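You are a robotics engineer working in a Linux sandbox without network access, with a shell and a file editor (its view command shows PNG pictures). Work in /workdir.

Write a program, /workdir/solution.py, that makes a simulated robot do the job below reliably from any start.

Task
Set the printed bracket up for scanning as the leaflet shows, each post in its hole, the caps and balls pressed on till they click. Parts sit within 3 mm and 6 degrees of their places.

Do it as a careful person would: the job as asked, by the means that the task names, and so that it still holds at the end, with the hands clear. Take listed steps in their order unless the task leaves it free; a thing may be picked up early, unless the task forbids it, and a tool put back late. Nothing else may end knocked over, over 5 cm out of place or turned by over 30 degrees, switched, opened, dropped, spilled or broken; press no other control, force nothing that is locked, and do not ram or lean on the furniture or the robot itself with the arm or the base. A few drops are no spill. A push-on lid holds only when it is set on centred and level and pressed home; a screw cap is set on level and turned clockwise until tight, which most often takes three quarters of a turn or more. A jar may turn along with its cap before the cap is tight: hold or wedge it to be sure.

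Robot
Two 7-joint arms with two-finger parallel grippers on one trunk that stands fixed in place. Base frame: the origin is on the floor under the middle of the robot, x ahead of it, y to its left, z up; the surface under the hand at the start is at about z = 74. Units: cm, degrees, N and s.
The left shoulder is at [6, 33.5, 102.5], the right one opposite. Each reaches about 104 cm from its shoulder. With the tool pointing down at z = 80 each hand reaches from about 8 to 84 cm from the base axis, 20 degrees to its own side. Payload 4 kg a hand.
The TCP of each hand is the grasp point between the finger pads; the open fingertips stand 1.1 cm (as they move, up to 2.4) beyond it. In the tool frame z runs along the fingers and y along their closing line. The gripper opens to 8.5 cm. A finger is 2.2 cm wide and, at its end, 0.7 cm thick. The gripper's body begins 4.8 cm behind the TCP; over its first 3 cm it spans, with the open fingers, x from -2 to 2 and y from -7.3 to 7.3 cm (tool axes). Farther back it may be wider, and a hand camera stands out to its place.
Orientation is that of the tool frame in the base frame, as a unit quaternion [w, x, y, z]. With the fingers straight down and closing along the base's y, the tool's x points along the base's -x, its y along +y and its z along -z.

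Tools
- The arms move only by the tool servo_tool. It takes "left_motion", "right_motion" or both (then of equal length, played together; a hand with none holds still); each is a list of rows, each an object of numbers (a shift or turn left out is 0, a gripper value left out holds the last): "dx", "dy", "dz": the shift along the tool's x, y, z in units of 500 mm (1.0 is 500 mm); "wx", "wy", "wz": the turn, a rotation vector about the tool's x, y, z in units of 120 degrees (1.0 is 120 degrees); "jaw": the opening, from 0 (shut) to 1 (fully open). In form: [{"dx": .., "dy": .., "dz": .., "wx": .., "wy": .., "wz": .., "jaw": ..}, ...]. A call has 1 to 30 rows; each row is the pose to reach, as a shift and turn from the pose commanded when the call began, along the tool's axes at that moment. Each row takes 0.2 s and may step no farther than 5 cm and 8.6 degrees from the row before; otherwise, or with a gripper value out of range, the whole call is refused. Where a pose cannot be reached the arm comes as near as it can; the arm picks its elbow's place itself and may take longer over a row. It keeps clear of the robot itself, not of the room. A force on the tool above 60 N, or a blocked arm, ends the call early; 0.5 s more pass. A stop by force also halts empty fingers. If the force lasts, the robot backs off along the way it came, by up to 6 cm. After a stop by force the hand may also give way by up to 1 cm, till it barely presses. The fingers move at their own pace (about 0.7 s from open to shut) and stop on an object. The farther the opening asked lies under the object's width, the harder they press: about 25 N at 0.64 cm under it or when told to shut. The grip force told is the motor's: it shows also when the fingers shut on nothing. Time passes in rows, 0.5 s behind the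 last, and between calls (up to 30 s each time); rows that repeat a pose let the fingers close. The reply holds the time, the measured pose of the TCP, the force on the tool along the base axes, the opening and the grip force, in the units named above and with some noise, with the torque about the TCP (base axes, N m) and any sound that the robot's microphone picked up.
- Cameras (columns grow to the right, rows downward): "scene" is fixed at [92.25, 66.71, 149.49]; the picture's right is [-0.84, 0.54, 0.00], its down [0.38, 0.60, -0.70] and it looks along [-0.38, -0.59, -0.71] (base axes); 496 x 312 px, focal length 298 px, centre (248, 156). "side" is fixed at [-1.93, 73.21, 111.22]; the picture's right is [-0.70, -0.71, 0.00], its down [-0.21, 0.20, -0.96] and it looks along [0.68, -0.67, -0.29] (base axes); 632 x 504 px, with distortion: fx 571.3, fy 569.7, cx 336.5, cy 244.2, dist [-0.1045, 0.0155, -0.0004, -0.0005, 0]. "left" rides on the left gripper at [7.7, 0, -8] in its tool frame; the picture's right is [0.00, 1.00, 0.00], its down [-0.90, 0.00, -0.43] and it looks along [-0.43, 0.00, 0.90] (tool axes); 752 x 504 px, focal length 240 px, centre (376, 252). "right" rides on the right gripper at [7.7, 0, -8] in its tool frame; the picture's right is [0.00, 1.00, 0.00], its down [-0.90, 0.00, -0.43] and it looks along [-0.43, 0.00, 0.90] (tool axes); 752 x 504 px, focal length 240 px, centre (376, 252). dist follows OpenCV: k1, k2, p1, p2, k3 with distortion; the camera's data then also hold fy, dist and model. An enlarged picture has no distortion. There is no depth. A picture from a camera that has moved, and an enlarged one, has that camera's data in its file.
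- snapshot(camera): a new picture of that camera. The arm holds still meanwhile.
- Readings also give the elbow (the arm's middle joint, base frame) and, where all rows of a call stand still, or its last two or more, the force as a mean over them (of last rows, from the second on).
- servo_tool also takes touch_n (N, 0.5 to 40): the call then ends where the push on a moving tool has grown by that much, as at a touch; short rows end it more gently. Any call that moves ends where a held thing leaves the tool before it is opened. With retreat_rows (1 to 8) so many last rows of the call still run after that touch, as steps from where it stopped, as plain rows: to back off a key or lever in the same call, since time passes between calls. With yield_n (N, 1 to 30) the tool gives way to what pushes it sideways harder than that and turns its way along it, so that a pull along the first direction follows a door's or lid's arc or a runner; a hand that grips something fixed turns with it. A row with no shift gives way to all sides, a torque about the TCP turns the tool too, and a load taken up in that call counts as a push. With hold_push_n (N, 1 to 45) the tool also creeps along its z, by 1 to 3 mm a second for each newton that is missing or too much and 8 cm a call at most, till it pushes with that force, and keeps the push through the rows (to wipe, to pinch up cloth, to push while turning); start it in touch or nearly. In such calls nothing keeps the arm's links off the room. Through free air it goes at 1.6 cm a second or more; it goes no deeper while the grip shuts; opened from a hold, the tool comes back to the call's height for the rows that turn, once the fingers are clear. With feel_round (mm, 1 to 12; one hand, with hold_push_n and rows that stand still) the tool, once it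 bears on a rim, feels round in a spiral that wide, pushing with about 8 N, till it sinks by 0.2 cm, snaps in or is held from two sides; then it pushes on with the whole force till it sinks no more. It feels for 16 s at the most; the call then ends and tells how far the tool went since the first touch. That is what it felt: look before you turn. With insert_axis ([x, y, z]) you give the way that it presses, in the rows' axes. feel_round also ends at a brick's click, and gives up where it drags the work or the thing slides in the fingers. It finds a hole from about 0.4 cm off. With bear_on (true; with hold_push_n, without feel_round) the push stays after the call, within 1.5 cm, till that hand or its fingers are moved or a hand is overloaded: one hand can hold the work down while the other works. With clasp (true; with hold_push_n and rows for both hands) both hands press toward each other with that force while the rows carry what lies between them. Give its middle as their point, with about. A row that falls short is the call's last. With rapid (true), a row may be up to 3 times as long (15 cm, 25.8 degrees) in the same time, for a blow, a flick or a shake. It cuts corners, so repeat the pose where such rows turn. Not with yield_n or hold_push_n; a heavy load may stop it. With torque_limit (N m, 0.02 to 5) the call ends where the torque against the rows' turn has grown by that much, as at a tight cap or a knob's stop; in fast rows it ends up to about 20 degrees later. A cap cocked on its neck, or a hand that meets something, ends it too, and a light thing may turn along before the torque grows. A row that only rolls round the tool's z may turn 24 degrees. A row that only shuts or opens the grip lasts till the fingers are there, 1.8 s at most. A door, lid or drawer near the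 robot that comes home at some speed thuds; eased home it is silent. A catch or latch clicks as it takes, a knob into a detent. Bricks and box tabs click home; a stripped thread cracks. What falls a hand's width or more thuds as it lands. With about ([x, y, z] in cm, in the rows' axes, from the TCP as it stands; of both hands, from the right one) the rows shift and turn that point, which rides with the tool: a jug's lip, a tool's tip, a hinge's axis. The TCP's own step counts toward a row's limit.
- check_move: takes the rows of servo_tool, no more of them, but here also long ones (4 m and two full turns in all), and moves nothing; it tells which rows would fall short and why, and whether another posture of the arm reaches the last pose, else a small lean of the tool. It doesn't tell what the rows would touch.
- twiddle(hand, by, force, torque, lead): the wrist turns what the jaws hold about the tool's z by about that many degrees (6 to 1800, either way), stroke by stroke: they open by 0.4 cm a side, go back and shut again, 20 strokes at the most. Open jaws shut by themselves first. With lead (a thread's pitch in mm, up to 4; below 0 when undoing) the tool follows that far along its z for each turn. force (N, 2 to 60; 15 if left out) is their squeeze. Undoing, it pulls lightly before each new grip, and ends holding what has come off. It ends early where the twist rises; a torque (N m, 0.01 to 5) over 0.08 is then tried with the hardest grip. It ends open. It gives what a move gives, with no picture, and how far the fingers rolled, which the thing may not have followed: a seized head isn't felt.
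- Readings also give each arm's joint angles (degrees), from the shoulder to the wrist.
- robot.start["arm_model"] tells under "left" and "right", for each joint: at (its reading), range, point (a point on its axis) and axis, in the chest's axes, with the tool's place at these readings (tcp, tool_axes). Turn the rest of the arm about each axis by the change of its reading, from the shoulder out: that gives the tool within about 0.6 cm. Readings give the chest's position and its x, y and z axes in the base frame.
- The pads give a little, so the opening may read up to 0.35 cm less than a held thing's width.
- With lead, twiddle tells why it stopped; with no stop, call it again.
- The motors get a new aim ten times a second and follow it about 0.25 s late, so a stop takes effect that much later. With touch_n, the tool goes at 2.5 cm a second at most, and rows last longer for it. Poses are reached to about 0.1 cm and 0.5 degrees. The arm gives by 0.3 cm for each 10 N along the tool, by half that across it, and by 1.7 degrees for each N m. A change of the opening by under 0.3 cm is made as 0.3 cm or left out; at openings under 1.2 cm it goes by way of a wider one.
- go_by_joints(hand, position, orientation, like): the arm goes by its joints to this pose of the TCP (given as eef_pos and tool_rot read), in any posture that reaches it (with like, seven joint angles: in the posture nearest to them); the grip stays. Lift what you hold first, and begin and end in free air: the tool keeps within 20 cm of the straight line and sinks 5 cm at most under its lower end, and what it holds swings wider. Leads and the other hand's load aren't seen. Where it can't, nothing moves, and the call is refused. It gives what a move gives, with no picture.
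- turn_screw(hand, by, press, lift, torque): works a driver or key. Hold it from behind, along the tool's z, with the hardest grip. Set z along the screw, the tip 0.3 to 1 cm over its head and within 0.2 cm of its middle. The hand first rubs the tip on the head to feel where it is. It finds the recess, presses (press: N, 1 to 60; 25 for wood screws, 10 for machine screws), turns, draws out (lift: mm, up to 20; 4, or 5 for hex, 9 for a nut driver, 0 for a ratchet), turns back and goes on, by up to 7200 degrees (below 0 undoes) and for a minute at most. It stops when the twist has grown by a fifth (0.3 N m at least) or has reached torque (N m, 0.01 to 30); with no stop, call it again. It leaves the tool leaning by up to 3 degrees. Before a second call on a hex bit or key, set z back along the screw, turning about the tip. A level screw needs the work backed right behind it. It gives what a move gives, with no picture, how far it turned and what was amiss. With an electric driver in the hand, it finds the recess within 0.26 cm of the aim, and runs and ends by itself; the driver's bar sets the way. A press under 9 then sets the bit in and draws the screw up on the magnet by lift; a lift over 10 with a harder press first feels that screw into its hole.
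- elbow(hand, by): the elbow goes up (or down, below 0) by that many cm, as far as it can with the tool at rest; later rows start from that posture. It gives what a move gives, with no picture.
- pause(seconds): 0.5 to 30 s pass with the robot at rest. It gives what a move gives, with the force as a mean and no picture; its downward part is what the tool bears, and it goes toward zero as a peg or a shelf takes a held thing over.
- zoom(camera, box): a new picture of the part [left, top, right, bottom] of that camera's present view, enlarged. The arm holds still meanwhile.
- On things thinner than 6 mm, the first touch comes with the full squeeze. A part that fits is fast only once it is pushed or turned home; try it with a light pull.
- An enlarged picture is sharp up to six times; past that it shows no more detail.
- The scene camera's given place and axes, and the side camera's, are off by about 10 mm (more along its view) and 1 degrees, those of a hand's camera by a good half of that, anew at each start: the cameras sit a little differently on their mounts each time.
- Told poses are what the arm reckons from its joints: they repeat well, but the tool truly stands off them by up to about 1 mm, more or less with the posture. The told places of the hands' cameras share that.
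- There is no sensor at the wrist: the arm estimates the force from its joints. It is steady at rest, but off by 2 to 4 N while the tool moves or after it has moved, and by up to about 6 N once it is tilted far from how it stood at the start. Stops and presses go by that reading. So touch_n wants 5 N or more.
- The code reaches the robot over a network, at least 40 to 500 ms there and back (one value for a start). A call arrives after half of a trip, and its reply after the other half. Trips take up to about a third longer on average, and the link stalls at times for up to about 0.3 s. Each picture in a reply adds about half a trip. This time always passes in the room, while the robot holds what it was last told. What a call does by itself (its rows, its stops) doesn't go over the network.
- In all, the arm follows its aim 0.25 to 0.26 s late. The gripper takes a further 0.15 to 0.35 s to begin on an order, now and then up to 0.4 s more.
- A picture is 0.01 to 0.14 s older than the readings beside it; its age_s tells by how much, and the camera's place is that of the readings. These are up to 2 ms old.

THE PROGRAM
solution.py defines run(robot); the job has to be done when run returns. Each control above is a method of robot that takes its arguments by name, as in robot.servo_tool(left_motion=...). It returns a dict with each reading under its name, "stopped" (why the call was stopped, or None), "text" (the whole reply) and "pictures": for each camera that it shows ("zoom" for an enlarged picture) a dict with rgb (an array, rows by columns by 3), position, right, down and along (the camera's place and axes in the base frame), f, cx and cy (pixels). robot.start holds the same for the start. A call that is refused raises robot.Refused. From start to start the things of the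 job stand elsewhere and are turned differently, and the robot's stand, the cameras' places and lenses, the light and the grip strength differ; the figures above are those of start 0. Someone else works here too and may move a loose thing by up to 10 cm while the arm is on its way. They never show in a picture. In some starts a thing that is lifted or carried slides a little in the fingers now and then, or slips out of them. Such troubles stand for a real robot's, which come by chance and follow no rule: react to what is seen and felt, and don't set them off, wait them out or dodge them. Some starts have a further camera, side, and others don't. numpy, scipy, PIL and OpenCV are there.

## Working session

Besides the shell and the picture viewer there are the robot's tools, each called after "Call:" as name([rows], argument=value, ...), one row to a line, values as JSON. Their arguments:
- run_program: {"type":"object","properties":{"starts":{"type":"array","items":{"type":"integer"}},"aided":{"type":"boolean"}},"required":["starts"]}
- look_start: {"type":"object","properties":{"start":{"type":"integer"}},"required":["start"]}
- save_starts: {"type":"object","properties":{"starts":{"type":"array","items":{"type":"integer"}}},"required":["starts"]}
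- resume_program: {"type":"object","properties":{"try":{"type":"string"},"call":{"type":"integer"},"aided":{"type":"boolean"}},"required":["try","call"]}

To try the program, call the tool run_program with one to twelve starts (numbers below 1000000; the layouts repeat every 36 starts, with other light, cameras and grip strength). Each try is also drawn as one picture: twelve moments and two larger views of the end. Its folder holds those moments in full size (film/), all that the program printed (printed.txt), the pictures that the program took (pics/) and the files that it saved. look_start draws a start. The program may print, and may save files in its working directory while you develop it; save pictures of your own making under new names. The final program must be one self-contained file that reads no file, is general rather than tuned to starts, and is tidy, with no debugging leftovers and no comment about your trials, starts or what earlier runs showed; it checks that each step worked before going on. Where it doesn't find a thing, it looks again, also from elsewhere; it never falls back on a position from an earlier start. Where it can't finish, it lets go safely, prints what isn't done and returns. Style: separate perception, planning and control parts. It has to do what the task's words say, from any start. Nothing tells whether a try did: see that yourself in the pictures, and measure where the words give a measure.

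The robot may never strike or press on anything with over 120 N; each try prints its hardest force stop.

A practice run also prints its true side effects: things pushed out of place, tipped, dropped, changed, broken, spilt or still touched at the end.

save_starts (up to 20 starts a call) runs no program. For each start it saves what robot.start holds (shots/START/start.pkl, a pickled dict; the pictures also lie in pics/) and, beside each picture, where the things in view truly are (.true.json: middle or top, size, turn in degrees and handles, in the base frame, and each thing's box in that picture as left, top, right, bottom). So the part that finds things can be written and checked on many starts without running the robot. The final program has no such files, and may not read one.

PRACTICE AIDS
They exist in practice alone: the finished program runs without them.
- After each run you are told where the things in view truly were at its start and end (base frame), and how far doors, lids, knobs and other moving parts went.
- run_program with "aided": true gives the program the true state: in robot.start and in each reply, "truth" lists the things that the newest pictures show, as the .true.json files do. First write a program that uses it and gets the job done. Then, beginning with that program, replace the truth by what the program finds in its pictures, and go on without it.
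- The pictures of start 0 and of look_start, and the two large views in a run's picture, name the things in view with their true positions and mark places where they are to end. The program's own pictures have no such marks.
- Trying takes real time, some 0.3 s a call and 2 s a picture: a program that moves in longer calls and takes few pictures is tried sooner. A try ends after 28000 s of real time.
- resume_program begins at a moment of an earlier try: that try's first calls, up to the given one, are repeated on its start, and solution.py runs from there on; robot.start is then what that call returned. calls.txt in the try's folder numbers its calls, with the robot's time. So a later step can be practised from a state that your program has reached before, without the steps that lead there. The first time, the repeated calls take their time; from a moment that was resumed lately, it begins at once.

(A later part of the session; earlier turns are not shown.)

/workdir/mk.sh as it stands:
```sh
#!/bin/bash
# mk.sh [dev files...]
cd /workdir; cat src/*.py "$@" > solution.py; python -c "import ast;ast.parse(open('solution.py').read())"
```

```bash
cd /workdir && cat src/g_job.py
```

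```text
# =============================================================================
# The job
# =============================================================================

HOVER = 7.0
TOUCH, SEATING_PUSH, CLICK_PUSH = 8.0, 14.0, 36.0
ATTEMPTS = 10
LOOKOUTS = [(x, out * y, out * yaw) for out in SIDES.values()
            for x, y, yaw in ((48, 14, 0), (66, 14, 180), (70, 40, 180), (45, 42, 0), (62, 30, 90), (92, 32, 0))]


class Job:
    """Finds the parts and seats them one by one."""

    def __init__(self, robot):
        readings = dict(robot.start)
        self.planner = Planner(readings)
        self.hands = {side: Hand(robot, side, readings, self.planner) for side in SIDES}
        self.hand = self.hands['left']   # the hand at work
        self.world = World()
        self.origin = None               # where the held part was taken from
        self.clicked = set()             # the seats at which a click was heard
        self.troubles = (Setback, robot.Refused)

    # ---- getting about

    def use(self, side):
        """Work with this hand from now on, with the other one out of its way."""
        if self.hand.side != side and self.hand.load:
            return
        self.hand = self.hands[side]
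        for other in self.hands.values():
            if other is not self.hand:
                self.park(other)

    def go(self, goal, opening=None):
        self.hand.travel(goal, obstacle_points(self.world.things()), opening)

    def go_over(self, x, y, yaw, side):
        self.use(side)
        self.go(self.planner.lookout(self.hand.side, x, y, yaw), None if self.hand.load else JAW_SPAN)

    def park(self, hand):
        place = np.array([38.0, 52.0 * SIDES[hand.side], HIGH])
        if np.linalg.norm(hand.tool[:3, 3] - place) > 3:
            tools = pose(place, tool_axes(np.arange(0, 360, 15)))
            wrist = self.planner.arms[hand.side].solve(tools, 0)[0][:, 6]
            goal = tools[np.argmin(np.abs(wrist - np.clip(hand.joints[6], -110, 110)))]
            hand.travel(goal, obstacle_points(self.world.things()))

    # ---- finding things

    def wide_view(self):
        self.world.carried = self.hand.load and self.hand.load.kind
        return self.hand.look()

    def look_from(self, x, y, yaw, side=None):
        """A wide view from high over a place on the table."""
        self.go_over(x, y, yaw, side or ('left' if y > 0 else 'right'))
        return self.wide_view()

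    def find_landmarks(self, views):
        """Find the leaflet and the plate roughly, in views whose cameras are not calibrated yet."""
        self.world = World()
        for kind in (LEAFLET, PLATE):
            found = [item for view in views for item in self.world.candidates(kind, 0, [view]) if item[0] > LIKELY]
            self.world.loose += apart(found)[:1]

    def survey(self, attempt):
        """Calibrate both cameras on the plate and find everything on the table."""
        if attempt:
            self.find_landmarks([self.look_from(55, 14 * out, 60 * attempt) for out in SIDES.values()])
        else:
            self.find_landmarks([hand.first_view for hand in self.hands.values()])
        if not self.world.plate:
            raise Setback('the plate is not in sight')
        views = [view for side in SIDES for view in self.survey_side(side, 10 * attempt)]
        self.world = World([self.world.plate], table=find_table(views))
        self.world.search(views)

    def survey_side(self, side, spin):
        hand, out = self.hands[side], SIDES[side]
        x, y, _ = self.world.plate.centre
        stations = [(x - 3, y + 3 * out, 0), (x + 3, y + 2 * out, 90 * out), (x + 1, y + 12 * out, 180),
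                    (70, 38 * out, 180), (58, 33 * out, 90 * out)]
        views = [self.look_from(x, y, yaw + spin, side) for x, y, yaw in stations] + [hand.first_view]
        result = calibrate(views, hand.mount)
        if not result:
            raise Setback(f'the {side} camera could not be calibrated')
        hand.mount, plate = result
        self.world.plate.frame = plate.frame
        return views

    def seek(self, kind):
        """Look over the table, first from where the hand is and then from ever farther, for a thing of this kind."""
        x, y, _ = self.hand.tool[:3, 3]
        lookouts = [(x, y, 0), (x, y, 180)] + sorted(LOOKOUTS, key=lambda place: np.hypot(place[0] - x, place[1] - y))
        views = []
        while not self.world.all_of(kind):
            if len(views) == len(lookouts):
                self.world.search(views, [kind], FAINT)
                raise Setback(f'no {kind.name} is in sight')
            views.append(self.look_from(*lookouts[len(views)]))
            self.world.search(views[-1:])
            if len(views) > 1:
                self.world.search(views)

    def study(self, thing):
        """Look closely from three sides at a part that may have fallen."""
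        side = 'left' if thing.centre[1] > 0 else 'right'
        views = []
        for yaw in (0, 90 * SIDES[side], 180):
            self.go_over(*(thing.centre - 5 * turn(Z, yaw) @ X)[:2], yaw, side)
            views.append(self.hand.look_at(thing.skin, 3))
        self.world.study(thing, views)

    def close_view(self, seat):
        return self.hand.look_at(apply(seat.frame(self.world.plate), seat.kind.corners), 2.5)

    # ---- taking a part

    def choose_way(self, seat, wary):
        """Plan how to take a part for the seat; study the part first if wary, or if it seems out of the fingers' way."""
        for _ in range(6):
            self.seek(PLATE)
            self.seek(seat.kind)
            way = self.planner.way_to_seat(seat, self.world)
            thing = way.thing if way else self.world.next_to_take(seat.kind)[0]
            if (wary or not way) and not (thing.astray or self.world.in_hole(thing)):
                self.study(thing)
            elif way:
                return way
            else:
                self.shove(thing)
                break
        raise Setback(f'there is no way to take a {seat.kind.name}')

    def approach(self, seat, wary):
        """Hover over a part for the seat until a look from there bears the plan out."""
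        for _ in range(6):
            way = self.choose_way(seat, wary)
            thing, planned = way.thing, way.thing.frame
            self.planner.tried.append(way.grasp)
            self.use(way.side)
            self.go(shifted(way.grasp, HOVER * Z), way.opening)
            self.world.refind(thing, self.hand.look_at(thing.skin, 1.5))
            self.world.update(self.wide_view())
            if thing in self.world.loose:
                shift, angle = difference(thing.kind, planned, thing.frame)
                way.grasp = follow_thing(way.grasp, thing, planned)
                points = obstacle_points(self.world.without(thing).things())
                if shift < 1 and angle < 10 and self.planner.crowding(way.grasp, way.opening, points) < np.inf:
                    return way
        raise Setback(f'the {seat.kind.name} does not stay where it was seen')

    def shove(self, thing):
        """Shove a part that the fingers cannot get round into the open; it has to be found anew."""
        way = self.planner.shoving(thing, self.world)
        try:
            if way:
                side, start, end = way
                self.planner.tried.append(start)
                self.use(side)
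                self.go(shifted(start, 4 * Z), 0)
                if not self.hand.move(start, touch_n=TOUCH):
                    self.hand.move(end, step=0.5, touch_n=TOUCH)
        finally:
            self.world.loose.remove(thing)

    def pick(self, way):
        hand, thing, planned = self.hand, way.thing, way.thing.frame
        hand.move(shifted(way.grasp, (HOVER - 1.5) * Z))
        if hand.move(way.grasp, touch_n=TOUCH):
            raise Setback(f'the hand met something over the {thing.kind.name}')
        in_sight = self.world.refind(thing, hand.look_at(thing.skin, 1.5))
        shift, angle = difference(thing.kind, planned, thing.frame)
        if not in_sight or shift > 0.4 or angle > 15:
            raise Setback(f'the {thing.kind.name} is not between the fingers')
        self.world.loose.remove(thing)
        self.origin = thing.frame
        hand.grip(thing)
        hand.rise(3.0)

    def fetch(self, seat, wary):
        """Get a part for the seat into a hand, by way of stopovers where it lies badly."""
        for leg in range(4):
            way = self.approach(seat, wary and not leg)
            self.pick(way)
            if way.stopover is None:
                return
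            self.set_down(way.stopover)
            self.planner.tried.clear()
        raise Setback(f'the {seat.kind.name} does not come to lie well')

    # ---- putting a part down

    def tool_for(self, goals):
        """The best pose of the tool for bringing the held part to one of the goal frames."""
        part, points = self.hand.load, obstacle_points(self.world.things())
        _, tool = self.planner.placing(self.hand.side, part.kind, part.frame, goals, points)
        if tool is None:
            raise Setback(f'the {part.kind.name} cannot be put in place as it is held')
        return tool

    def set_down(self, goals):
        """Put the held part down in one of the goal frames."""
        hand = self.hand
        goal = self.tool_for(goals)
        self.go(shifted(goal, 3 * Z))
        hand.move(shifted(goal, 1.5 * Z), step=1.0)
        hand.push(goal, TOUCH)
        hand.release()
        hand.rise(HOVER)
        self.world.search([self.wide_view()])

    def put_back(self):
        """Put the held part where it came from, or else on a free spot."""
        kind = self.hand.load.kind
        try:
            self.set_down(alike_frames(kind, self.origin))
        except Setback:
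            if not self.hand.load:
                raise
            frames = [frame for spot in self.planner.free_spots(kind, self.world, 3) for tilt in kind.tilts
                      for frame in resting_frames(kind, tilt, spot)]
            self.set_down(np.concatenate([alike_frames(kind, frame) for frame in frames]))

    def sight_seat(self, seat):
        """From one close view of the held part and its seat: the pose of the tool that would seat it."""
        hand = self.hand
        view = hand.look_at(np.array([*hand.held.skin, *apply(seat.frame(self.world.plate), seat.kind.corners)]), 2.5)
        held = find_in_hand(hand.held, view, self.world.seated_things())
        if not held:
            raise Setback(f'the {seat.kind.name} does not show in the fingers')
        hand.load.frame = inverse(hand.tool) @ held.frame
        plate = find_plate_nearby(self.world, view, [held]) or self.world.plate
        error = (plate.centre - self.world.plate.centre) * [1, 1, 0]
        if np.linalg.norm(error) > 0.35:
            self.world.plate.frame = shifted(self.world.plate.frame, error)
        return nearest_alike(seat.kind, seat.frame(plate), held.frame) @ inverse(hand.load.frame)

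    def line_up(self, seat):
        """Hold the part straight over its seat; returns the pose of the tool that would seat it."""
        hand, above = self.hand, (seat.kind.entry + 2.0) * Z
        for _ in range(4):
            self.seek(PLATE)
            frame = seat.frame(self.world.plate)
            self.go(shifted(self.tool_for(alike_frames(seat.kind, frame)), above))
            self.world.update(self.wide_view(), self.world.plate)
            if self.world.plate and difference(seat.kind, frame, seat.frame(self.world.plate))[0] < 1:
                goal = self.sight_seat(seat)
                if hand.is_at(shifted(goal, above)):
                    return goal
        raise Setback(f'the {seat.kind.name} does not stay lined up')

    def insert(self, seat):
        """Bring the held part down into its seat and let go of it there."""
        hand, kind = self.hand, seat.kind
        goal = self.line_up(seat)
        hand.move(shifted(goal, (kind.entry + 0.3) * Z), step=1.0)
        hand.push(goal, SEATING_PUSH)
        if not hand.clicked and hand.tool[2, 3] > goal[2, 3] + (0.6 if kind.clicks else 0.3):
            hand.feel_way_in()
        if not (kind.clicks and hand.clicked):
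            miss = (self.sight_seat(seat) @ hand.load.frame)[:3, 3] - hand.held.frame[:3, 3]
            if np.linalg.norm(miss[:2]) > 0.6 or miss[2] < -0.6:
                raise Setback(f'the {kind.name} did not go into its seat')
        hand.release()
        hand.rise(HOVER)
        if kind.clicks and hand.clicked:
            self.clicked.add(seat)

    def check_seat(self, seat):
        """See whether the seat holds its part; one that stands there askew counts as loose."""
        thing = find_on_seat(self.world, seat, self.close_view(seat))
        self.world.seated = [other for other in self.world.seated if other is not seat]
        if thing and sits_on(seat, thing, self.world.plate):
            self.world.seated.append(seat)
            return True
        self.clicked.discard(seat)
        self.world.loose += [thing] if thing else []
        return False

    def press_home(self, seat):
        """Press a cap or ball from above with shut fingertips until it clicks or takes the full push twice."""
        way = self.planner.pressing(seat, self.world, self.hand.side)
        if not way:
            raise Setback(f'there is no way to press on the {seat.kind.name}')
        side, goal = way
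        self.use(side)
        self.go(shifted(goal, 3 * Z), 0)
        for _ in range(2):
            self.hand.move(shifted(goal, 0.8 * Z), step=1.0)
            self.hand.push(goal, CLICK_PUSH)
            if self.hand.clicked:
                self.clicked.add(seat)
                break
        self.hand.move(shifted(goal, 3 * Z), seat.kind.width + 2)

    # ---- the steps in their order

    def place(self, seat, attempt):
        if attempt:
            self.back_off(seat)
        else:
            self.planner.tried.clear()
        if self.hand.load and attempt % 3 == 2:
            self.put_back()
        if seat not in self.world.seated:
            if not self.hand.load:
                self.fetch(seat, wary=attempt % 2 == 1)
            self.insert(seat)
            if not self.check_seat(seat):
                raise Setback(f'the {seat.kind.name} does not stand on its seat')
        if seat.kind.clicks and seat not in self.clicked:
            self.press_home(seat)
            if not self.check_seat(seat):
                raise Setback(f'the {seat.kind.name} came off under the push')

    def lift_clear(self):
        tool = self.hand.tool
        if tool[2, 3] < TABLE_Z + 18:
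            self.hand.move(at_height(tool, min(tool[2, 3] + HOVER, TABLE_Z + 20)), step=1.5)

    def back_off(self, seat):
        """After a setback, lift the hand clear and see how things stand; a lost part may have fallen into its seat."""
        self.lift_clear()
        view, plate = self.wide_view(), self.world.plate
        if plate and self.world.missing(seat.kind) > 0:
            if np.linalg.norm((seat.frame(plate) - self.hand.tool)[:2, 3]) < 6:
                self.check_seat(seat)
        self.world.update(view)

    def inspect(self, attempt):
        """Look the fixture over; a topmost part that shows on its seat from no side counts as not seated."""
        doubtful = [seat for seat in self.world.seated if seat.kind in (CAP, DRUM, BALL)]
        self.seek(PLATE)
        plate = self.world.plate
        for yaw in (0, 180, 90):
            if doubtful:
                self.look_from(*plate.centre[:2], yaw + 20 * attempt)
                view = self.hand.look_at(obstacle_points([plate, *self.world.seated_things()]), 0)
                doubtful = [seat for seat in doubtful
                            if not ((thing := find_on_seat(self.world, seat, view)) and sits_on(seat, thing, plate))]
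        self.world.seated = [seat for seat in self.world.seated if seat not in doubtful]
        self.clicked -= set(doubtful)

    def withdraw(self, attempt):
        """Put down what is still held and take the hands clear."""
        self.lift_clear()
        if self.hand.load:
            self.put_back()
        for hand in self.hands.values():
            self.park(hand)

    def persist(self, step, *details):
        """Try a step until it works; returns whether it did."""
        for attempt in range(ATTEMPTS):
            try:
                step(*details, attempt)
                return True
            except self.troubles as trouble:
                print(f'Setback: {trouble}.')
        return False

    def assemble(self):
        """Seat the parts in the leaflet's order, as far as that works, and once more what the last look misses."""
        for _ in range(2):
            for seat in SEATS:
                if seat not in self.world.seated and not self.persist(self.place, seat):
                    return
            self.persist(self.inspect)
            if len(self.world.seated) == len(SEATS):
                return

    def report(self):
        for number, step in enumerate(LEAFLET_STEPS, 1):
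            for seat in step:
                if seat not in self.world.seated:
                    print(f'Not done: step {number}, a {seat.kind.name} is not on its seat.')
                elif seat.kind.clicks and seat not in self.clicked:
                    print(f'Not sure: step {number}, a {seat.kind.name} was pressed on, but no click was heard.')
        print(f'{len(self.world.seated)} of {len(SEATS)} parts are on their seats.')


def run(robot):
    job = Job(robot)
    try:
        if job.persist(job.survey):
            job.assemble()
    finally:
        job.persist(job.withdraw)
        job.report()
```

```bash
cd /workdir && cat dev/log.py dev/full.py && cat ev.sh lg.sh && ./mk.sh dev/log.py dev/full.py && ls runs | tail -3
```

```text
# ---- development only
import pickle, time, traceback, sys
np.set_printoptions(precision=2, suppress=True, linewidth=200)
VIEWS, EVENTS = [], []
T0 = time.time()
LOG = open('log.txt', 'w')
def log(*a):
    print(*a, file=LOG, flush=True)
def wrap_method(cls, name, after):
    old = getattr(cls, name)
    def new(*a, **k):
        r = old(*a, **k); after(r, *a, **k); return r
    setattr(cls, name, new)
def wrap_function(name, after):
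    old = globals()[name]
    def new(*a, **k):
        r = old(*a, **k); after(r, *a, **k); return r
    globals()[name] = new
def _v(r, hand, picture):
    r.index = len(VIEWS)
    VIEWS.append(dict(side=hand.side, jpg=cv2.imencode('.jpg', np.asarray(picture['rgb'], 'u1'), [cv2.IMWRITE_JPEG_QUALITY, 99, cv2.IMWRITE_JPEG_SAMPLING_FACTOR, cv2.IMWRITE_JPEG_SAMPLING_FACTOR_444])[1], f=picture['f'], cx=picture['cx'], cy=picture['cy'], tool=r.tool, opening=hand.opening, mount=hand.mount, table=hand.table_colour, t=hand.readings['t'],
                      world=_w(JOB[0].world) if JOB else None, load=_t(getattr(hand, 'load', None))))
    log(f"  view {r.index} {hand.side[0]} f{picture['f']:.0f}")
JOB = []
def _t(t): return t and (t.kind.name, t.frame.copy())
def _w(w): return [_t(t) for t in w.loose], [SEATS.index(s) for s in w.seated], w.table
wrap_method(Hand, '_view', _v)
REPLY = [None]
_note = Hand._note
def note(self, reply):
    REPLY[0] = reply
    if self.load and abs(reply[self.side + '_width'] - self.load.kind.width) > .5: log('    LOST', reply[self.side + '_eef_pos'], reply[self.side + '_width'], reply['stopped'], reply['text'].partition('heard:')[2][:40])
    return _note(self, reply)
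Hand._note = note
def _f(r, hand, poses, opening=None, aim=None, **o):
    r = REPLY[0]
    g = np.asarray(poses[-1]); e = hand.tool[:3, 3] - g[:3, 3]
    sound = [l for l in r['text'].split('\n') if not any(l.startswith(p) for p in ('t:', 'left', 'right', 'chest'))]
    sound = [l.split(';')[0].replace('the force on the tool changed by as much as was asked', 'TOUCH').replace('(left hand)', '').replace('(right hand)', '') for l in sound]
    o = {k: v for k, v in o.items() if k != 'insert_axis'}
    log(f"    t{r['t']:.0f} {hand.side[0]} n{len(poses)} {o or ''} at{hand.tool[:3, 3]} e{e} r{np.linalg.norm(to_rotvec(g[:3, :3].T @ hand.tool[:3, :3])):.1f} w{hand.opening} g{r[hand.side + '_grip_force']} F{r[hand.side + '_ft_force']}", *sound)
wrap_method(Hand, 'follow', _f)
wrap_method(Hand, '_travel_by_joints', lambda r, hand, goal, opening: log('    BY JOINTS', hand.side, goal[:3, 3], hand.joints))
def _d(a, b, axes=np.eye(3)):
    return f"{axes.T @ (b.centre - a.centre)} rot{axes.T @ to_rotvec(b.frame[:3, :3] @ a.frame[:3, :3].T)}"
LAST = []
wrap_function('fit', lambda r, *a, **k: LAST.append(r[1]))
def _h(r, held, view, b):
    EVENTS.append(('hand', view.index, _t(held), _t(r)))
    log('  in hand', held.kind.name, r and _d(held, r, view.tool[:3, :3]), 'sup' + '/'.join(f'{x:.2f}' for x in LAST[-5:]))
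wrap_function('find_in_hand', _h)
def _p(r, world, view, held=()):
    plate = world.plate
    EVENTS.append(('plate', view.index, _t(plate), _t(r)))
    log('  plate', r and _d(plate, r), f'sup{LAST[-1]:.2f}')
wrap_function('find_plate_nearby', _p)
def _s(r, world, seat, view):
    t = Thing(seat.kind, seat.frame(world.plate))
    EVENTS.append(('seat', view.index, _t(t), _t(r)))
    log('  on seat', seat.kind.name, r and _d(t, r), f'sup{LAST[-2]:.2f}/{LAST[-1]:.2f}')
wrap_function('find_on_seat', _s)
_refind = World.refind
def refind(self, thing, view):
    old = Thing(thing.kind, thing.frame); r = _refind(self, thing, view)
    EVENTS.append(('refind', view.index, _t(old), _t(thing) if r else None))
    log('  refind', thing.kind.name, old.centre, _d(old, thing) if r else 'GONE', f'merit{MERIT[-2]:.2f}/{MERIT[-1]:.2f}')
    return r
World.refind = refind
MERIT = []
wrap_method(World, 'appraise', lambda r, *a, **k: MERIT.append(r[0]))
wrap_function('right_way_round', lambda r, thing, view, b: r is not thing and log('  FLIPPED', LAST[-2:]))
wrap_method(Job, '__init__', lambda r, job, robot: JOB.append(job))
_search = World.search
def search(self, views, *a, **k):
    old = list(self.loose); _search(self, views, *a, **k)
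    new = [f'{t.kind.name}{t.centre.round(1)}/{t.tilt:.0f}' for t in self.loose if t not in old]
    if new: log('  found', *new, 'missing', [k.name for k in SURROUNDINGS + PARTS if self.missing(k)])
World.search = search
_place = Job.place
def place(self, seat, attempt):
    log(f'SEAT {SEATS.index(seat)} {seat.kind.name} #{attempt} real {time.time() - T0:.0f}'); _place(self, seat, attempt)
Job.place = place
def dump(job):
    pickle.dump(dict(views=VIEWS, events=EVENTS, mounts={s: h.mount for s, h in job.hands.items()}, world=_w(job.world)), open('log.pkl', 'wb'))
wrap_method(Planner, 'way_to_seat', lambda r, *a: log('  way', r and f"{r.side} cost{r.cost:.1f} tilt{angle_between(r.grasp[:3, 2], -Z):.0f} at{r.grasp[:3, 3]} open{r.opening:.1f} {'' if r.stopover is None else 'STOPOVER'}"))
wrap_method(Planner, 'shoving', lambda r, P, thing, w: log('  SHOVE', thing.centre, r and (r[0], r[1][:3, 3], r[2][:3, 3])))
_study = World.study
def study(self, thing, views):
    old = list(self.loose); _study(self, thing, views)
    new = [t for t in self.loose if t not in old]
    for v in views: EVENTS.append(('study', v.index, _t(thing), _t(new[0]) if new else None))
    log('  STUDY', thing.kind.name, thing.centre, round(thing.tilt), '->', [(t.centre, round(t.tilt)) for t in new], f'{max(MERIT[-25:]):.2f}')
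World.study = study
_print = print
def print(*a, **k):
    if 'file' in k or not str(a[0]).startswith(('Not done', 'Setback')): _print(*a, **k)
    if 'file' not in k: _print('PRINT', *a, file=LOG, flush=True)
_run = run
def run(robot):
    try:
        _run(robot)
    except Exception:
        print(traceback.format_exc())
    print('real', round(time.time() - T0))
    dump(JOB[0])
#!/bin/bash
# ev.sh run [from-pattern]
grep -E "DROP|PRINT (Set|FAIL)|STUDY|SHOVE|LOST|BY JOINTS" runs/$1/log.txt | grep -v purpose | sed 's/PRINT Setback: //; s/np.float64//g; s/array//g; s/  */ /g; s/\[ /[/g; s/stopped in row.*//; s/\([0-9]\.[0-9]\)[0-9]/\1/g' | cut -c1-110 | tr '\n' ';' ; echo
#!/bin/bash
# lg.sh run pattern before after
cut -c1-${W:-185} runs/$1/log.txt | tr '\n' '|' | sed 's/\(view [0-9]* [lr] f[0-9]*\)|/\1/g' | tr '|' '\n' | sed 's/  */ /g; s/\[ /[/g' | grep -m${M:-1} -B$3 -A$4 -E "$2"
021_start118
021_start34
021_start35
```

Call:
run_program(starts=[151,142,121,119,120,122])

```text
start 151: the program ran to its end; ended at 674 s after 311 calls; force stops 0; side effects: none; picture: runs/022_start151/film.png
truly, at the start (base frame, cm): hole plate middle [67.9, -8.8, 75.0], turned -93.0 degrees; rest post middle [74.9, 22.9, 76.1], turned -148.0 degrees; rest post middle [80.0, 42.4, 76.1], turned -87.0 degrees; rest post middle [40.7, 23.3, 76.1], turned 69.0 degrees; clamp post middle [49.2, -12.2, 76.9], turned -16.0 degrees; clamp post middle [85.3, 0.1, 76.9], turned -70.0 degrees; printed bracket middle [74.4, 13.1, 75.7], turned -88.0 degrees; clamp strap middle [83.2, -23.9, 74.5], turned -93.0 degrees; long stem middle [61.4, -24.6, 79.2], turned -96.0 degrees; long stem middle [60.5, -33.7, 79.2], turned -96.0 degrees; short stem middle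 [73.8, -24.4, 76.5], turned 27.0 degrees; target drum middle [72.2, -44.4, 75.9], turned -168.0 degrees; clamp cap middle [38.9, 4.4, 74.8], turned 166.0 degrees; clamp cap middle [56.0, 34.3, 74.8], turned -58.0 degrees; reference ball middle [51.5, -47.9, 75.3], turned -111.0 degrees; reference ball middle [38.3, -26.8, 75.3], turned -80.0 degrees
truly, at the end (base frame, cm): hole plate middle [67.9, -8.8, 75.0], turned -93.0 degrees; rest post middle [66.1, -4.5, 76.9], turned -167.0 degrees; rest post middle [65.6, -12.9, 76.9], turned -136.0 degrees; rest post middle [74.2, -9.2, 76.9], turned 158.0 degrees; clamp post middle [70.3, -4.7, 77.7], turned -4.0 degrees; clamp post middle [69.8, -13.1, 77.7], turned -29.0 degrees; printed bracket middle [69.9, -8.9, 79.5], turned -93.0 degrees; clamp strap middle [70.1, -8.9, 79.1], turned -93.0 degrees; long stem middle [74.7, -0.8, 79.4], turned -114.0 degrees; long stem middle [65.3, -17.0, 79.4], turned -99.0 degrees; short stem middle [61.9, -4.2, 77.3], turned 84.0 degrees; target drum middle [73.7, -17.5, 76.7], turned -126.0 degrees; clamp cap middle [70.3, -4.7, 80.4], turned 103.0 degrees; clamp cap middle [69.8, -13.1, 80.6], turned -167.0 degrees; reference ball middle [61.9, -4.2, 80.8], turned -95.0 degrees; reference ball middle [74.7, -0.8, 85.0], turned -105.0 degrees
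16 of 16 parts are on their seats.
real 999

start 142: the program ran to its end; ended at 686 s after 324 calls; force stops 0; side effects: none; picture: runs/022_start142/film.png
truly, at the start (base frame, cm): hole plate middle [61.6, 9.9, 75.0], turned -87.0 degrees; rest post middle [35.1, 14.4, 76.1], turned 147.0 degrees; rest post middle [38.7, 36.8, 76.1], turned 88.0 degrees; rest post middle [46.1, 7.3, 76.1], turned -17.0 degrees; clamp post middle [86.5, 36.2, 76.9], turned 1.0 degrees; clamp post middle [75.2, 21.5, 76.9], turned -117.0 degrees; printed bracket middle [73.9, 32.8, 75.7], turned 119.0 degrees; clamp strap middle [79.7, -11.6, 74.5], turned 85.0 degrees; long stem middle [58.3, -7.3, 79.2], turned -90.0 degrees; long stem middle [58.3, -16.5, 79.2], turned -90.0 degrees; short stem middle [66.6, -21.9, 76.5], turned 55.0 degrees; target drum middle [50.4, -35.9, 75.9], turned -52.0 degrees; clamp cap middle [42.9, 17.9, 74.8], turned 27.0 degrees; clamp cap middle [74.6, 14.2, 74.8], turned -113.0 degrees; reference ball middle [60.4, -31.5, 75.3], turned 142.0 degrees; reference ball middle [35.7, -13.2, 75.3], turned 80.0 degrees
truly, at the end (base frame, cm): hole plate middle [61.6, 9.9, 75.0], turned -87.0 degrees; rest post middle [59.8, 5.6, 76.9], turned 105.0 degrees; rest post middle [67.9, 10.3, 76.9], turned 150.0 degrees; rest post middle [59.3, 14.0, 76.9], turned 31.0 degrees; clamp post middle [64.0, 5.8, 77.7], turned 35.0 degrees; clamp post middle [63.5, 14.2, 77.7], turned -143.0 degrees; printed bracket middle [63.7, 10.1, 79.5], turned -86.0 degrees; clamp strap middle [63.8, 10.0, 79.1], turned 94.0 degrees; long stem middle [67.4, 18.6, 79.4], turned -57.0 degrees; long stem middle [60.0, 1.4, 79.4], turned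 -84.0 degrees; short stem middle [55.1, 13.7, 77.3], turned 82.0 degrees; target drum middle [68.4, 1.9, 76.7], turned 42.0 degrees; clamp cap middle [63.5, 14.2, 80.4], turned -10.0 degrees; clamp cap middle [64.0, 5.8, 80.4], turned -126.0 degrees; reference ball middle [60.0, 1.4, 85.0], turned 122.0 degrees; reference ball middle [67.4, 18.6, 85.0], turned 92.0 degrees
16 of 16 parts are on their seats.
real 1055

start 121: the program ran to its end; ended at 672 s after 347 calls; force stops 0; side effects: none; picture: runs/022_start121/film.png
truly, at the start (base frame, cm): hole plate middle [52.3, -10.6, 75.0], turned 180.0 degrees; rest post middle [38.7, 6.4, 76.1], turned 141.0 degrees; rest post middle [50.3, 26.9, 76.1], turned -52.0 degrees; rest post middle [90.1, 33.2, 76.1], turned 53.0 degrees; clamp post middle [50.4, 19.5, 76.9], turned -178.0 degrees; clamp post middle [63.5, 1.6, 76.9], turned -179.0 degrees; printed bracket middle [76.5, 13.9, 75.7], turned -125.0 degrees; clamp strap middle [80.5, -1.8, 74.5], turned -142.0 degrees; long stem middle [55.3, -24.7, 79.2], turned -87.0 degrees; long stem middle [55.8, -33.9, 79.2], turned -87.0 degrees; short stem middle [66.8, -41.4, 76.5], turned -31.0 degrees; target drum middle [74.7, -14.1, 75.9], turned -3.0 degrees; clamp cap middle [52.6, 31.9, 74.8], turned 170.0 degrees; clamp cap middle [70.0, 32.4, 74.8], turned 13.0 degrees; reference ball middle [74.2, -31.5, 75.3], turned -85.0 degrees; reference ball middle [67.9, -29.0, 75.3], turned 108.0 degrees
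truly, at the end (base frame, cm): hole plate middle [52.3, -10.6, 75.0], turned 180.0 degrees; rest post middle [56.5, -8.5, 76.9], turned 96.0 degrees; rest post middle [48.1, -8.5, 76.9], turned -67.0 degrees; rest post middle [52.3, -16.9, 76.9], turned -38.0 degrees; clamp post middle [48.1, -12.7, 77.7], turned 122.0 degrees; clamp post middle [56.5, -12.7, 77.7], turned 173.0 degrees; printed bracket middle [52.3, -12.5, 79.5], turned 180.0 degrees; clamp strap middle [52.4, -12.7, 79.1], turned 0.0 degrees; long stem middle [43.9, -8.4, 79.4], turned -72.0 degrees; long stem middle [60.6, -17.0, 79.4], turned -73.0 degrees; short stem middle [56.6, -4.4, 77.3], turned 42.0 degrees; target drum middle [43.9, -16.8, 76.7], turned 100.0 degrees; clamp cap middle [48.1, -12.7, 80.4], turned 169.0 degrees; clamp cap middle [56.5, -12.7, 80.4], turned -18.0 degrees; reference ball middle [56.6, -4.4, 80.8], turned -89.0 degrees; reference ball middle [43.9, -8.4, 85.0], turned 121.0 degrees
16 of 16 parts are on their seats.
real 1058

start 119: the program ran to its end; ended at 708 s after 363 calls; force stops 0; side effects: none; picture: runs/022_start119/film.png
truly, at the start (base frame, cm): hole plate middle [54.9, -0.4, 75.0], turned -172.0 degrees; rest post middle [69.6, 37.9, 76.1], turned -151.0 degrees; rest post middle [71.2, 4.7, 76.1], turned -25.0 degrees; rest post middle [55.3, 49.9, 76.1], turned 33.0 degrees; clamp post middle [54.3, 14.4, 76.9], turned -144.0 degrees; clamp post middle [63.9, 19.2, 76.9], turned -164.0 degrees; printed bracket middle [70.7, 27.6, 75.7], turned -88.0 degrees; clamp strap middle [42.9, -32.2, 74.5], turned 102.0 degrees; long stem middle [53.1, -22.9, 79.2], turned -72.0 degrees; long stem middle [55.9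, -31.6, 79.2], turned -72.0 degrees; short stem middle [73.8, -14.6, 76.5], turned -58.0 degrees; target drum middle [51.0, -15.3, 75.9], turned -175.0 degrees; clamp cap middle [39.9, 36.0, 74.8], turned -122.0 degrees; clamp cap middle [80.0, 22.6, 74.8], turned -128.0 degrees; reference ball middle [71.9, -21.3, 75.3], turned 177.0 degrees; reference ball middle [74.3, -6.2, 75.3], turned 100.0 degrees
truly, at the end (base frame, cm): hole plate middle [54.9, -0.4, 75.0], turned -172.0 degrees; rest post middle [58.8, 2.2, 76.9], turned -173.0 degrees; rest post middle [55.7, -6.7, 76.9], turned -33.0 degrees; rest post middle [50.5, 1.1, 76.9], turned -4.0 degrees; clamp post middle [59.4, -2.0, 77.7], turned -152.0 degrees; clamp post middle [51.0, -3.1, 77.7], turned 143.0 degrees; printed bracket middle [55.2, -2.3, 79.5], turned -173.0 degrees; clamp strap middle [55.2, -2.5, 79.1], turned 7.0 degrees; long stem middle [64.1, -5.6, 79.4], turned -49.0 degrees; long stem middle [46.3, 0.5, 79.4], turned -20.0 degrees; short stem middle [58.3, 6.4, 77.3], turned -21.0 degrees; target drum middle [47.4, -7.8, 76.7], turned -138.0 degrees; clamp cap middle [51.0, -3.1, 80.4], turned -129.0 degrees; clamp cap middle [59.4, -2.0, 80.4], turned -160.0 degrees; reference ball middle [46.3, 0.5, 85.0], turned -65.0 degrees; reference ball middle [58.3, 6.4, 80.8], turned 161.0 degrees
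16 of 16 parts are on their seats.
real 1165

start 120: the program ran to its end; ended at 953 s after 413 calls; force stops 0; side effects: none; picture: runs/022_start120/film.png
truly, at the start (base frame, cm): hole plate middle [68.5, -2.7, 75.0], turned 173.0 degrees; rest post middle [74.5, 15.8, 76.1], turned 142.0 degrees; rest post middle [64.6, 31.4, 76.1], turned 148.0 degrees; rest post middle [64.6, 38.2, 76.1], turned -59.0 degrees; clamp post middle [44.6, 3.5, 76.9], turned -121.0 degrees; clamp post middle [47.7, -13.9, 76.9], turned -137.0 degrees; printed bracket middle [83.2, 29.2, 75.7], turned -116.0 degrees; clamp strap middle [55.6, -35.3, 74.5], turned -102.0 degrees; long stem middle [47.1, -25.1, 79.2], turned -86.0 degrees; long stem middle [47.6, -34.3, 79.2], turned -86.0 degrees; short stem middle [73.8, -28.9, 76.5], turned -52.0 degrees; target drum middle [59.4, -45.4, 75.9], turned 158.0 degrees; clamp cap middle [47.7, 27.7, 74.8], turned 98.0 degrees; clamp cap middle [69.3, 15.2, 74.8], turned -83.0 degrees; reference ball middle [63.5, -33.9, 75.3], turned -31.0 degrees; reference ball middle [45.4, -4.2, 75.3], turned 141.0 degrees
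truly, at the end (base frame, cm): hole plate middle [68.5, -2.7, 75.0], turned 173.0 degrees; rest post middle [72.9, -1.2, 76.9], turned 177.0 degrees; rest post middle [64.5, -0.1, 76.9], turned 111.0 degrees; rest post middle [67.6, -9.0, 76.9], turned -51.0 degrees; clamp post middle [72.4, -5.3, 77.7], turned -173.0 degrees; clamp post middle [64.0, -4.3, 77.7], turned -145.0 degrees; printed bracket middle [68.2, -4.7, 79.5], turned 172.0 degrees; clamp strap middle [68.2, -4.8, 79.1], turned -7.0 degrees; long stem middle [60.4, 0.4, 79.4], turned -63.0 degrees; long stem middle [76.0, -10.0, 79.4], turned 42.0 degrees; short stem middle [73.4, 3.0, 77.3], turned 13.0 degrees; target drum middle [59.4, -7.9, 76.7], turned 151.0 degrees; clamp cap middle [64.0, -4.3, 80.4], turned 4.0 degrees; clamp cap middle [72.4, -5.4, 80.6], turned -75.0 degrees; reference ball middle [76.0, -10.0, 85.0], turned 129.0 degrees; reference ball middle [73.4, 3.0, 80.8], turned 154.0 degrees
16 of 16 parts are on their seats.
real 1408

start 122: the program ran to its end; ended at 645 s after 333 calls; force stops 0; side effects: none; picture: runs/022_start122/film.png
truly, at the start (base frame, cm): hole plate middle [66.5, -10.0, 75.0], turned -90.0 degrees; rest post middle [80.1, 31.4, 76.1], turned 131.0 degrees; rest post middle [52.4, -17.8, 76.1], turned -65.0 degrees; rest post middle [64.7, 35.6, 76.1], turned 156.0 degrees; clamp post middle [42.1, 15.2, 76.9], turned -24.0 degrees; clamp post middle [40.8, 9.4, 76.9], turned 62.0 degrees; printed bracket middle [73.5, 14.6, 75.7], turned -97.0 degrees; clamp strap middle [59.5, -40.5, 74.5], turned 13.0 degrees; long stem middle [48.2, -31.0, 79.2], turned -85.0 degrees; long stem middle [48.9, -40.2, 79.2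], turned -85.0 degrees; short stem middle [71.1, -27.9, 76.5], turned 109.0 degrees; target drum middle [68.8, -38.1, 75.9], turned -177.0 degrees; clamp cap middle [48.3, 0.0, 74.8], turned 75.0 degrees; clamp cap middle [86.8, 9.8, 74.8], turned -164.0 degrees; reference ball middle [76.2, -34.3, 75.3], turned -77.0 degrees; reference ball middle [74.4, -43.1, 75.3], turned 46.0 degrees
truly, at the end (base frame, cm): hole plate middle [66.5, -10.0, 75.0], turned -90.0 degrees; rest post middle [72.8, -10.0, 76.9], turned 117.0 degrees; rest post middle [64.4, -5.8, 76.9], turned -95.0 degrees; rest post middle [64.4, -14.2, 76.9], turned -174.0 degrees; clamp post middle [68.6, -14.2, 77.7], turned -69.0 degrees; clamp post middle [68.6, -5.8, 77.7], turned 3.0 degrees; printed bracket middle [68.5, -10.0, 79.5], turned -90.0 degrees; clamp strap middle [68.6, -10.0, 79.1], turned 89.0 degrees; long stem middle [72.8, -1.5, 79.4], turned 34.0 degrees; long stem middle [64.4, -18.4, 79.4], turned -70.0 degrees; short stem middle [60.2, -5.8, 77.3], turned 124.0 degrees; target drum middle [72.8, -18.3, 76.7], turned -162.0 degrees; clamp cap middle [68.6, -5.8, 80.4], turned 30.0 degrees; clamp cap middle [68.6, -14.2, 80.4], turned 152.0 degrees; reference ball middle [60.2, -5.8, 80.8], turned -91.0 degrees; reference ball middle [64.4, -18.4, 85.0], turned 120.0 degrees
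16 of 16 parts are on their seats.
real 993
```

```bash
cd /workdir && cp -r src src_022 && for s in 151 142 121 119 120 122; do echo "== $s"; ./ev.sh 022_start$s; cat runs/022_start$s/printed.txt | tail -3; done
```

```text
== 151

16 of 16 parts are on their seats.
real 999
== 142

16 of 16 parts are on their seats.
real 1055
== 121
 LOST [63.5, 1.5, 80.9] 0.8 ;the clamp post is not in the fingers.; STUDY clamp post [63.6 1.6 76.5 ] 0 -> [(([63.5, 1.6, 76.4]), 0)] 0.9;
16 of 16 parts are on their seats.
real 1058
== 119

16 of 16 parts are on their seats.
real 1165
== 120
 LOST [64.6, 38.2, 80.9] 0.0 ;the rest post is not in the fingers.; BY JOINTS left [59.6 31.4 98. ] [-5.4 34.8 -12.7 71.2 7.7 75.1 173.2]; STUDY rest post [64.6 31.4 76.1 ] 0 -> [(([64.6, 31.4, 76.1]), 0)] 0.9; STUDY rest post [64.5 38.1 76.1 ] 0 -> [(([64.6, 38.1, 76.1]), 0)] 0.8; LOST [73.6, -28.3, 88.2] 0.0 ;the short stem is not in the fingers.; STUDY short stem [73.8 -28.7 76.9 ] 0 -> [(([73.8, -28.6, 76.9]), 0)] 0.8; LOST [64.6, -29.7, 90.1] 0.0 ;the ball is not in the fingers.; STUDY ball [59.0 -28.1 76.1] 0 -> [(([59.1 , -28.0, 75.4 ]), 180)] 0.8; BY JOINTS right [61.0 -6.2 98. ] [25.4 45.4 -0.9 50.3 0.6 84.4 153.9];
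16 of 16 parts are on their seats.
real 1408
== 122

16 of 16 parts are on their seats.
real 993
```

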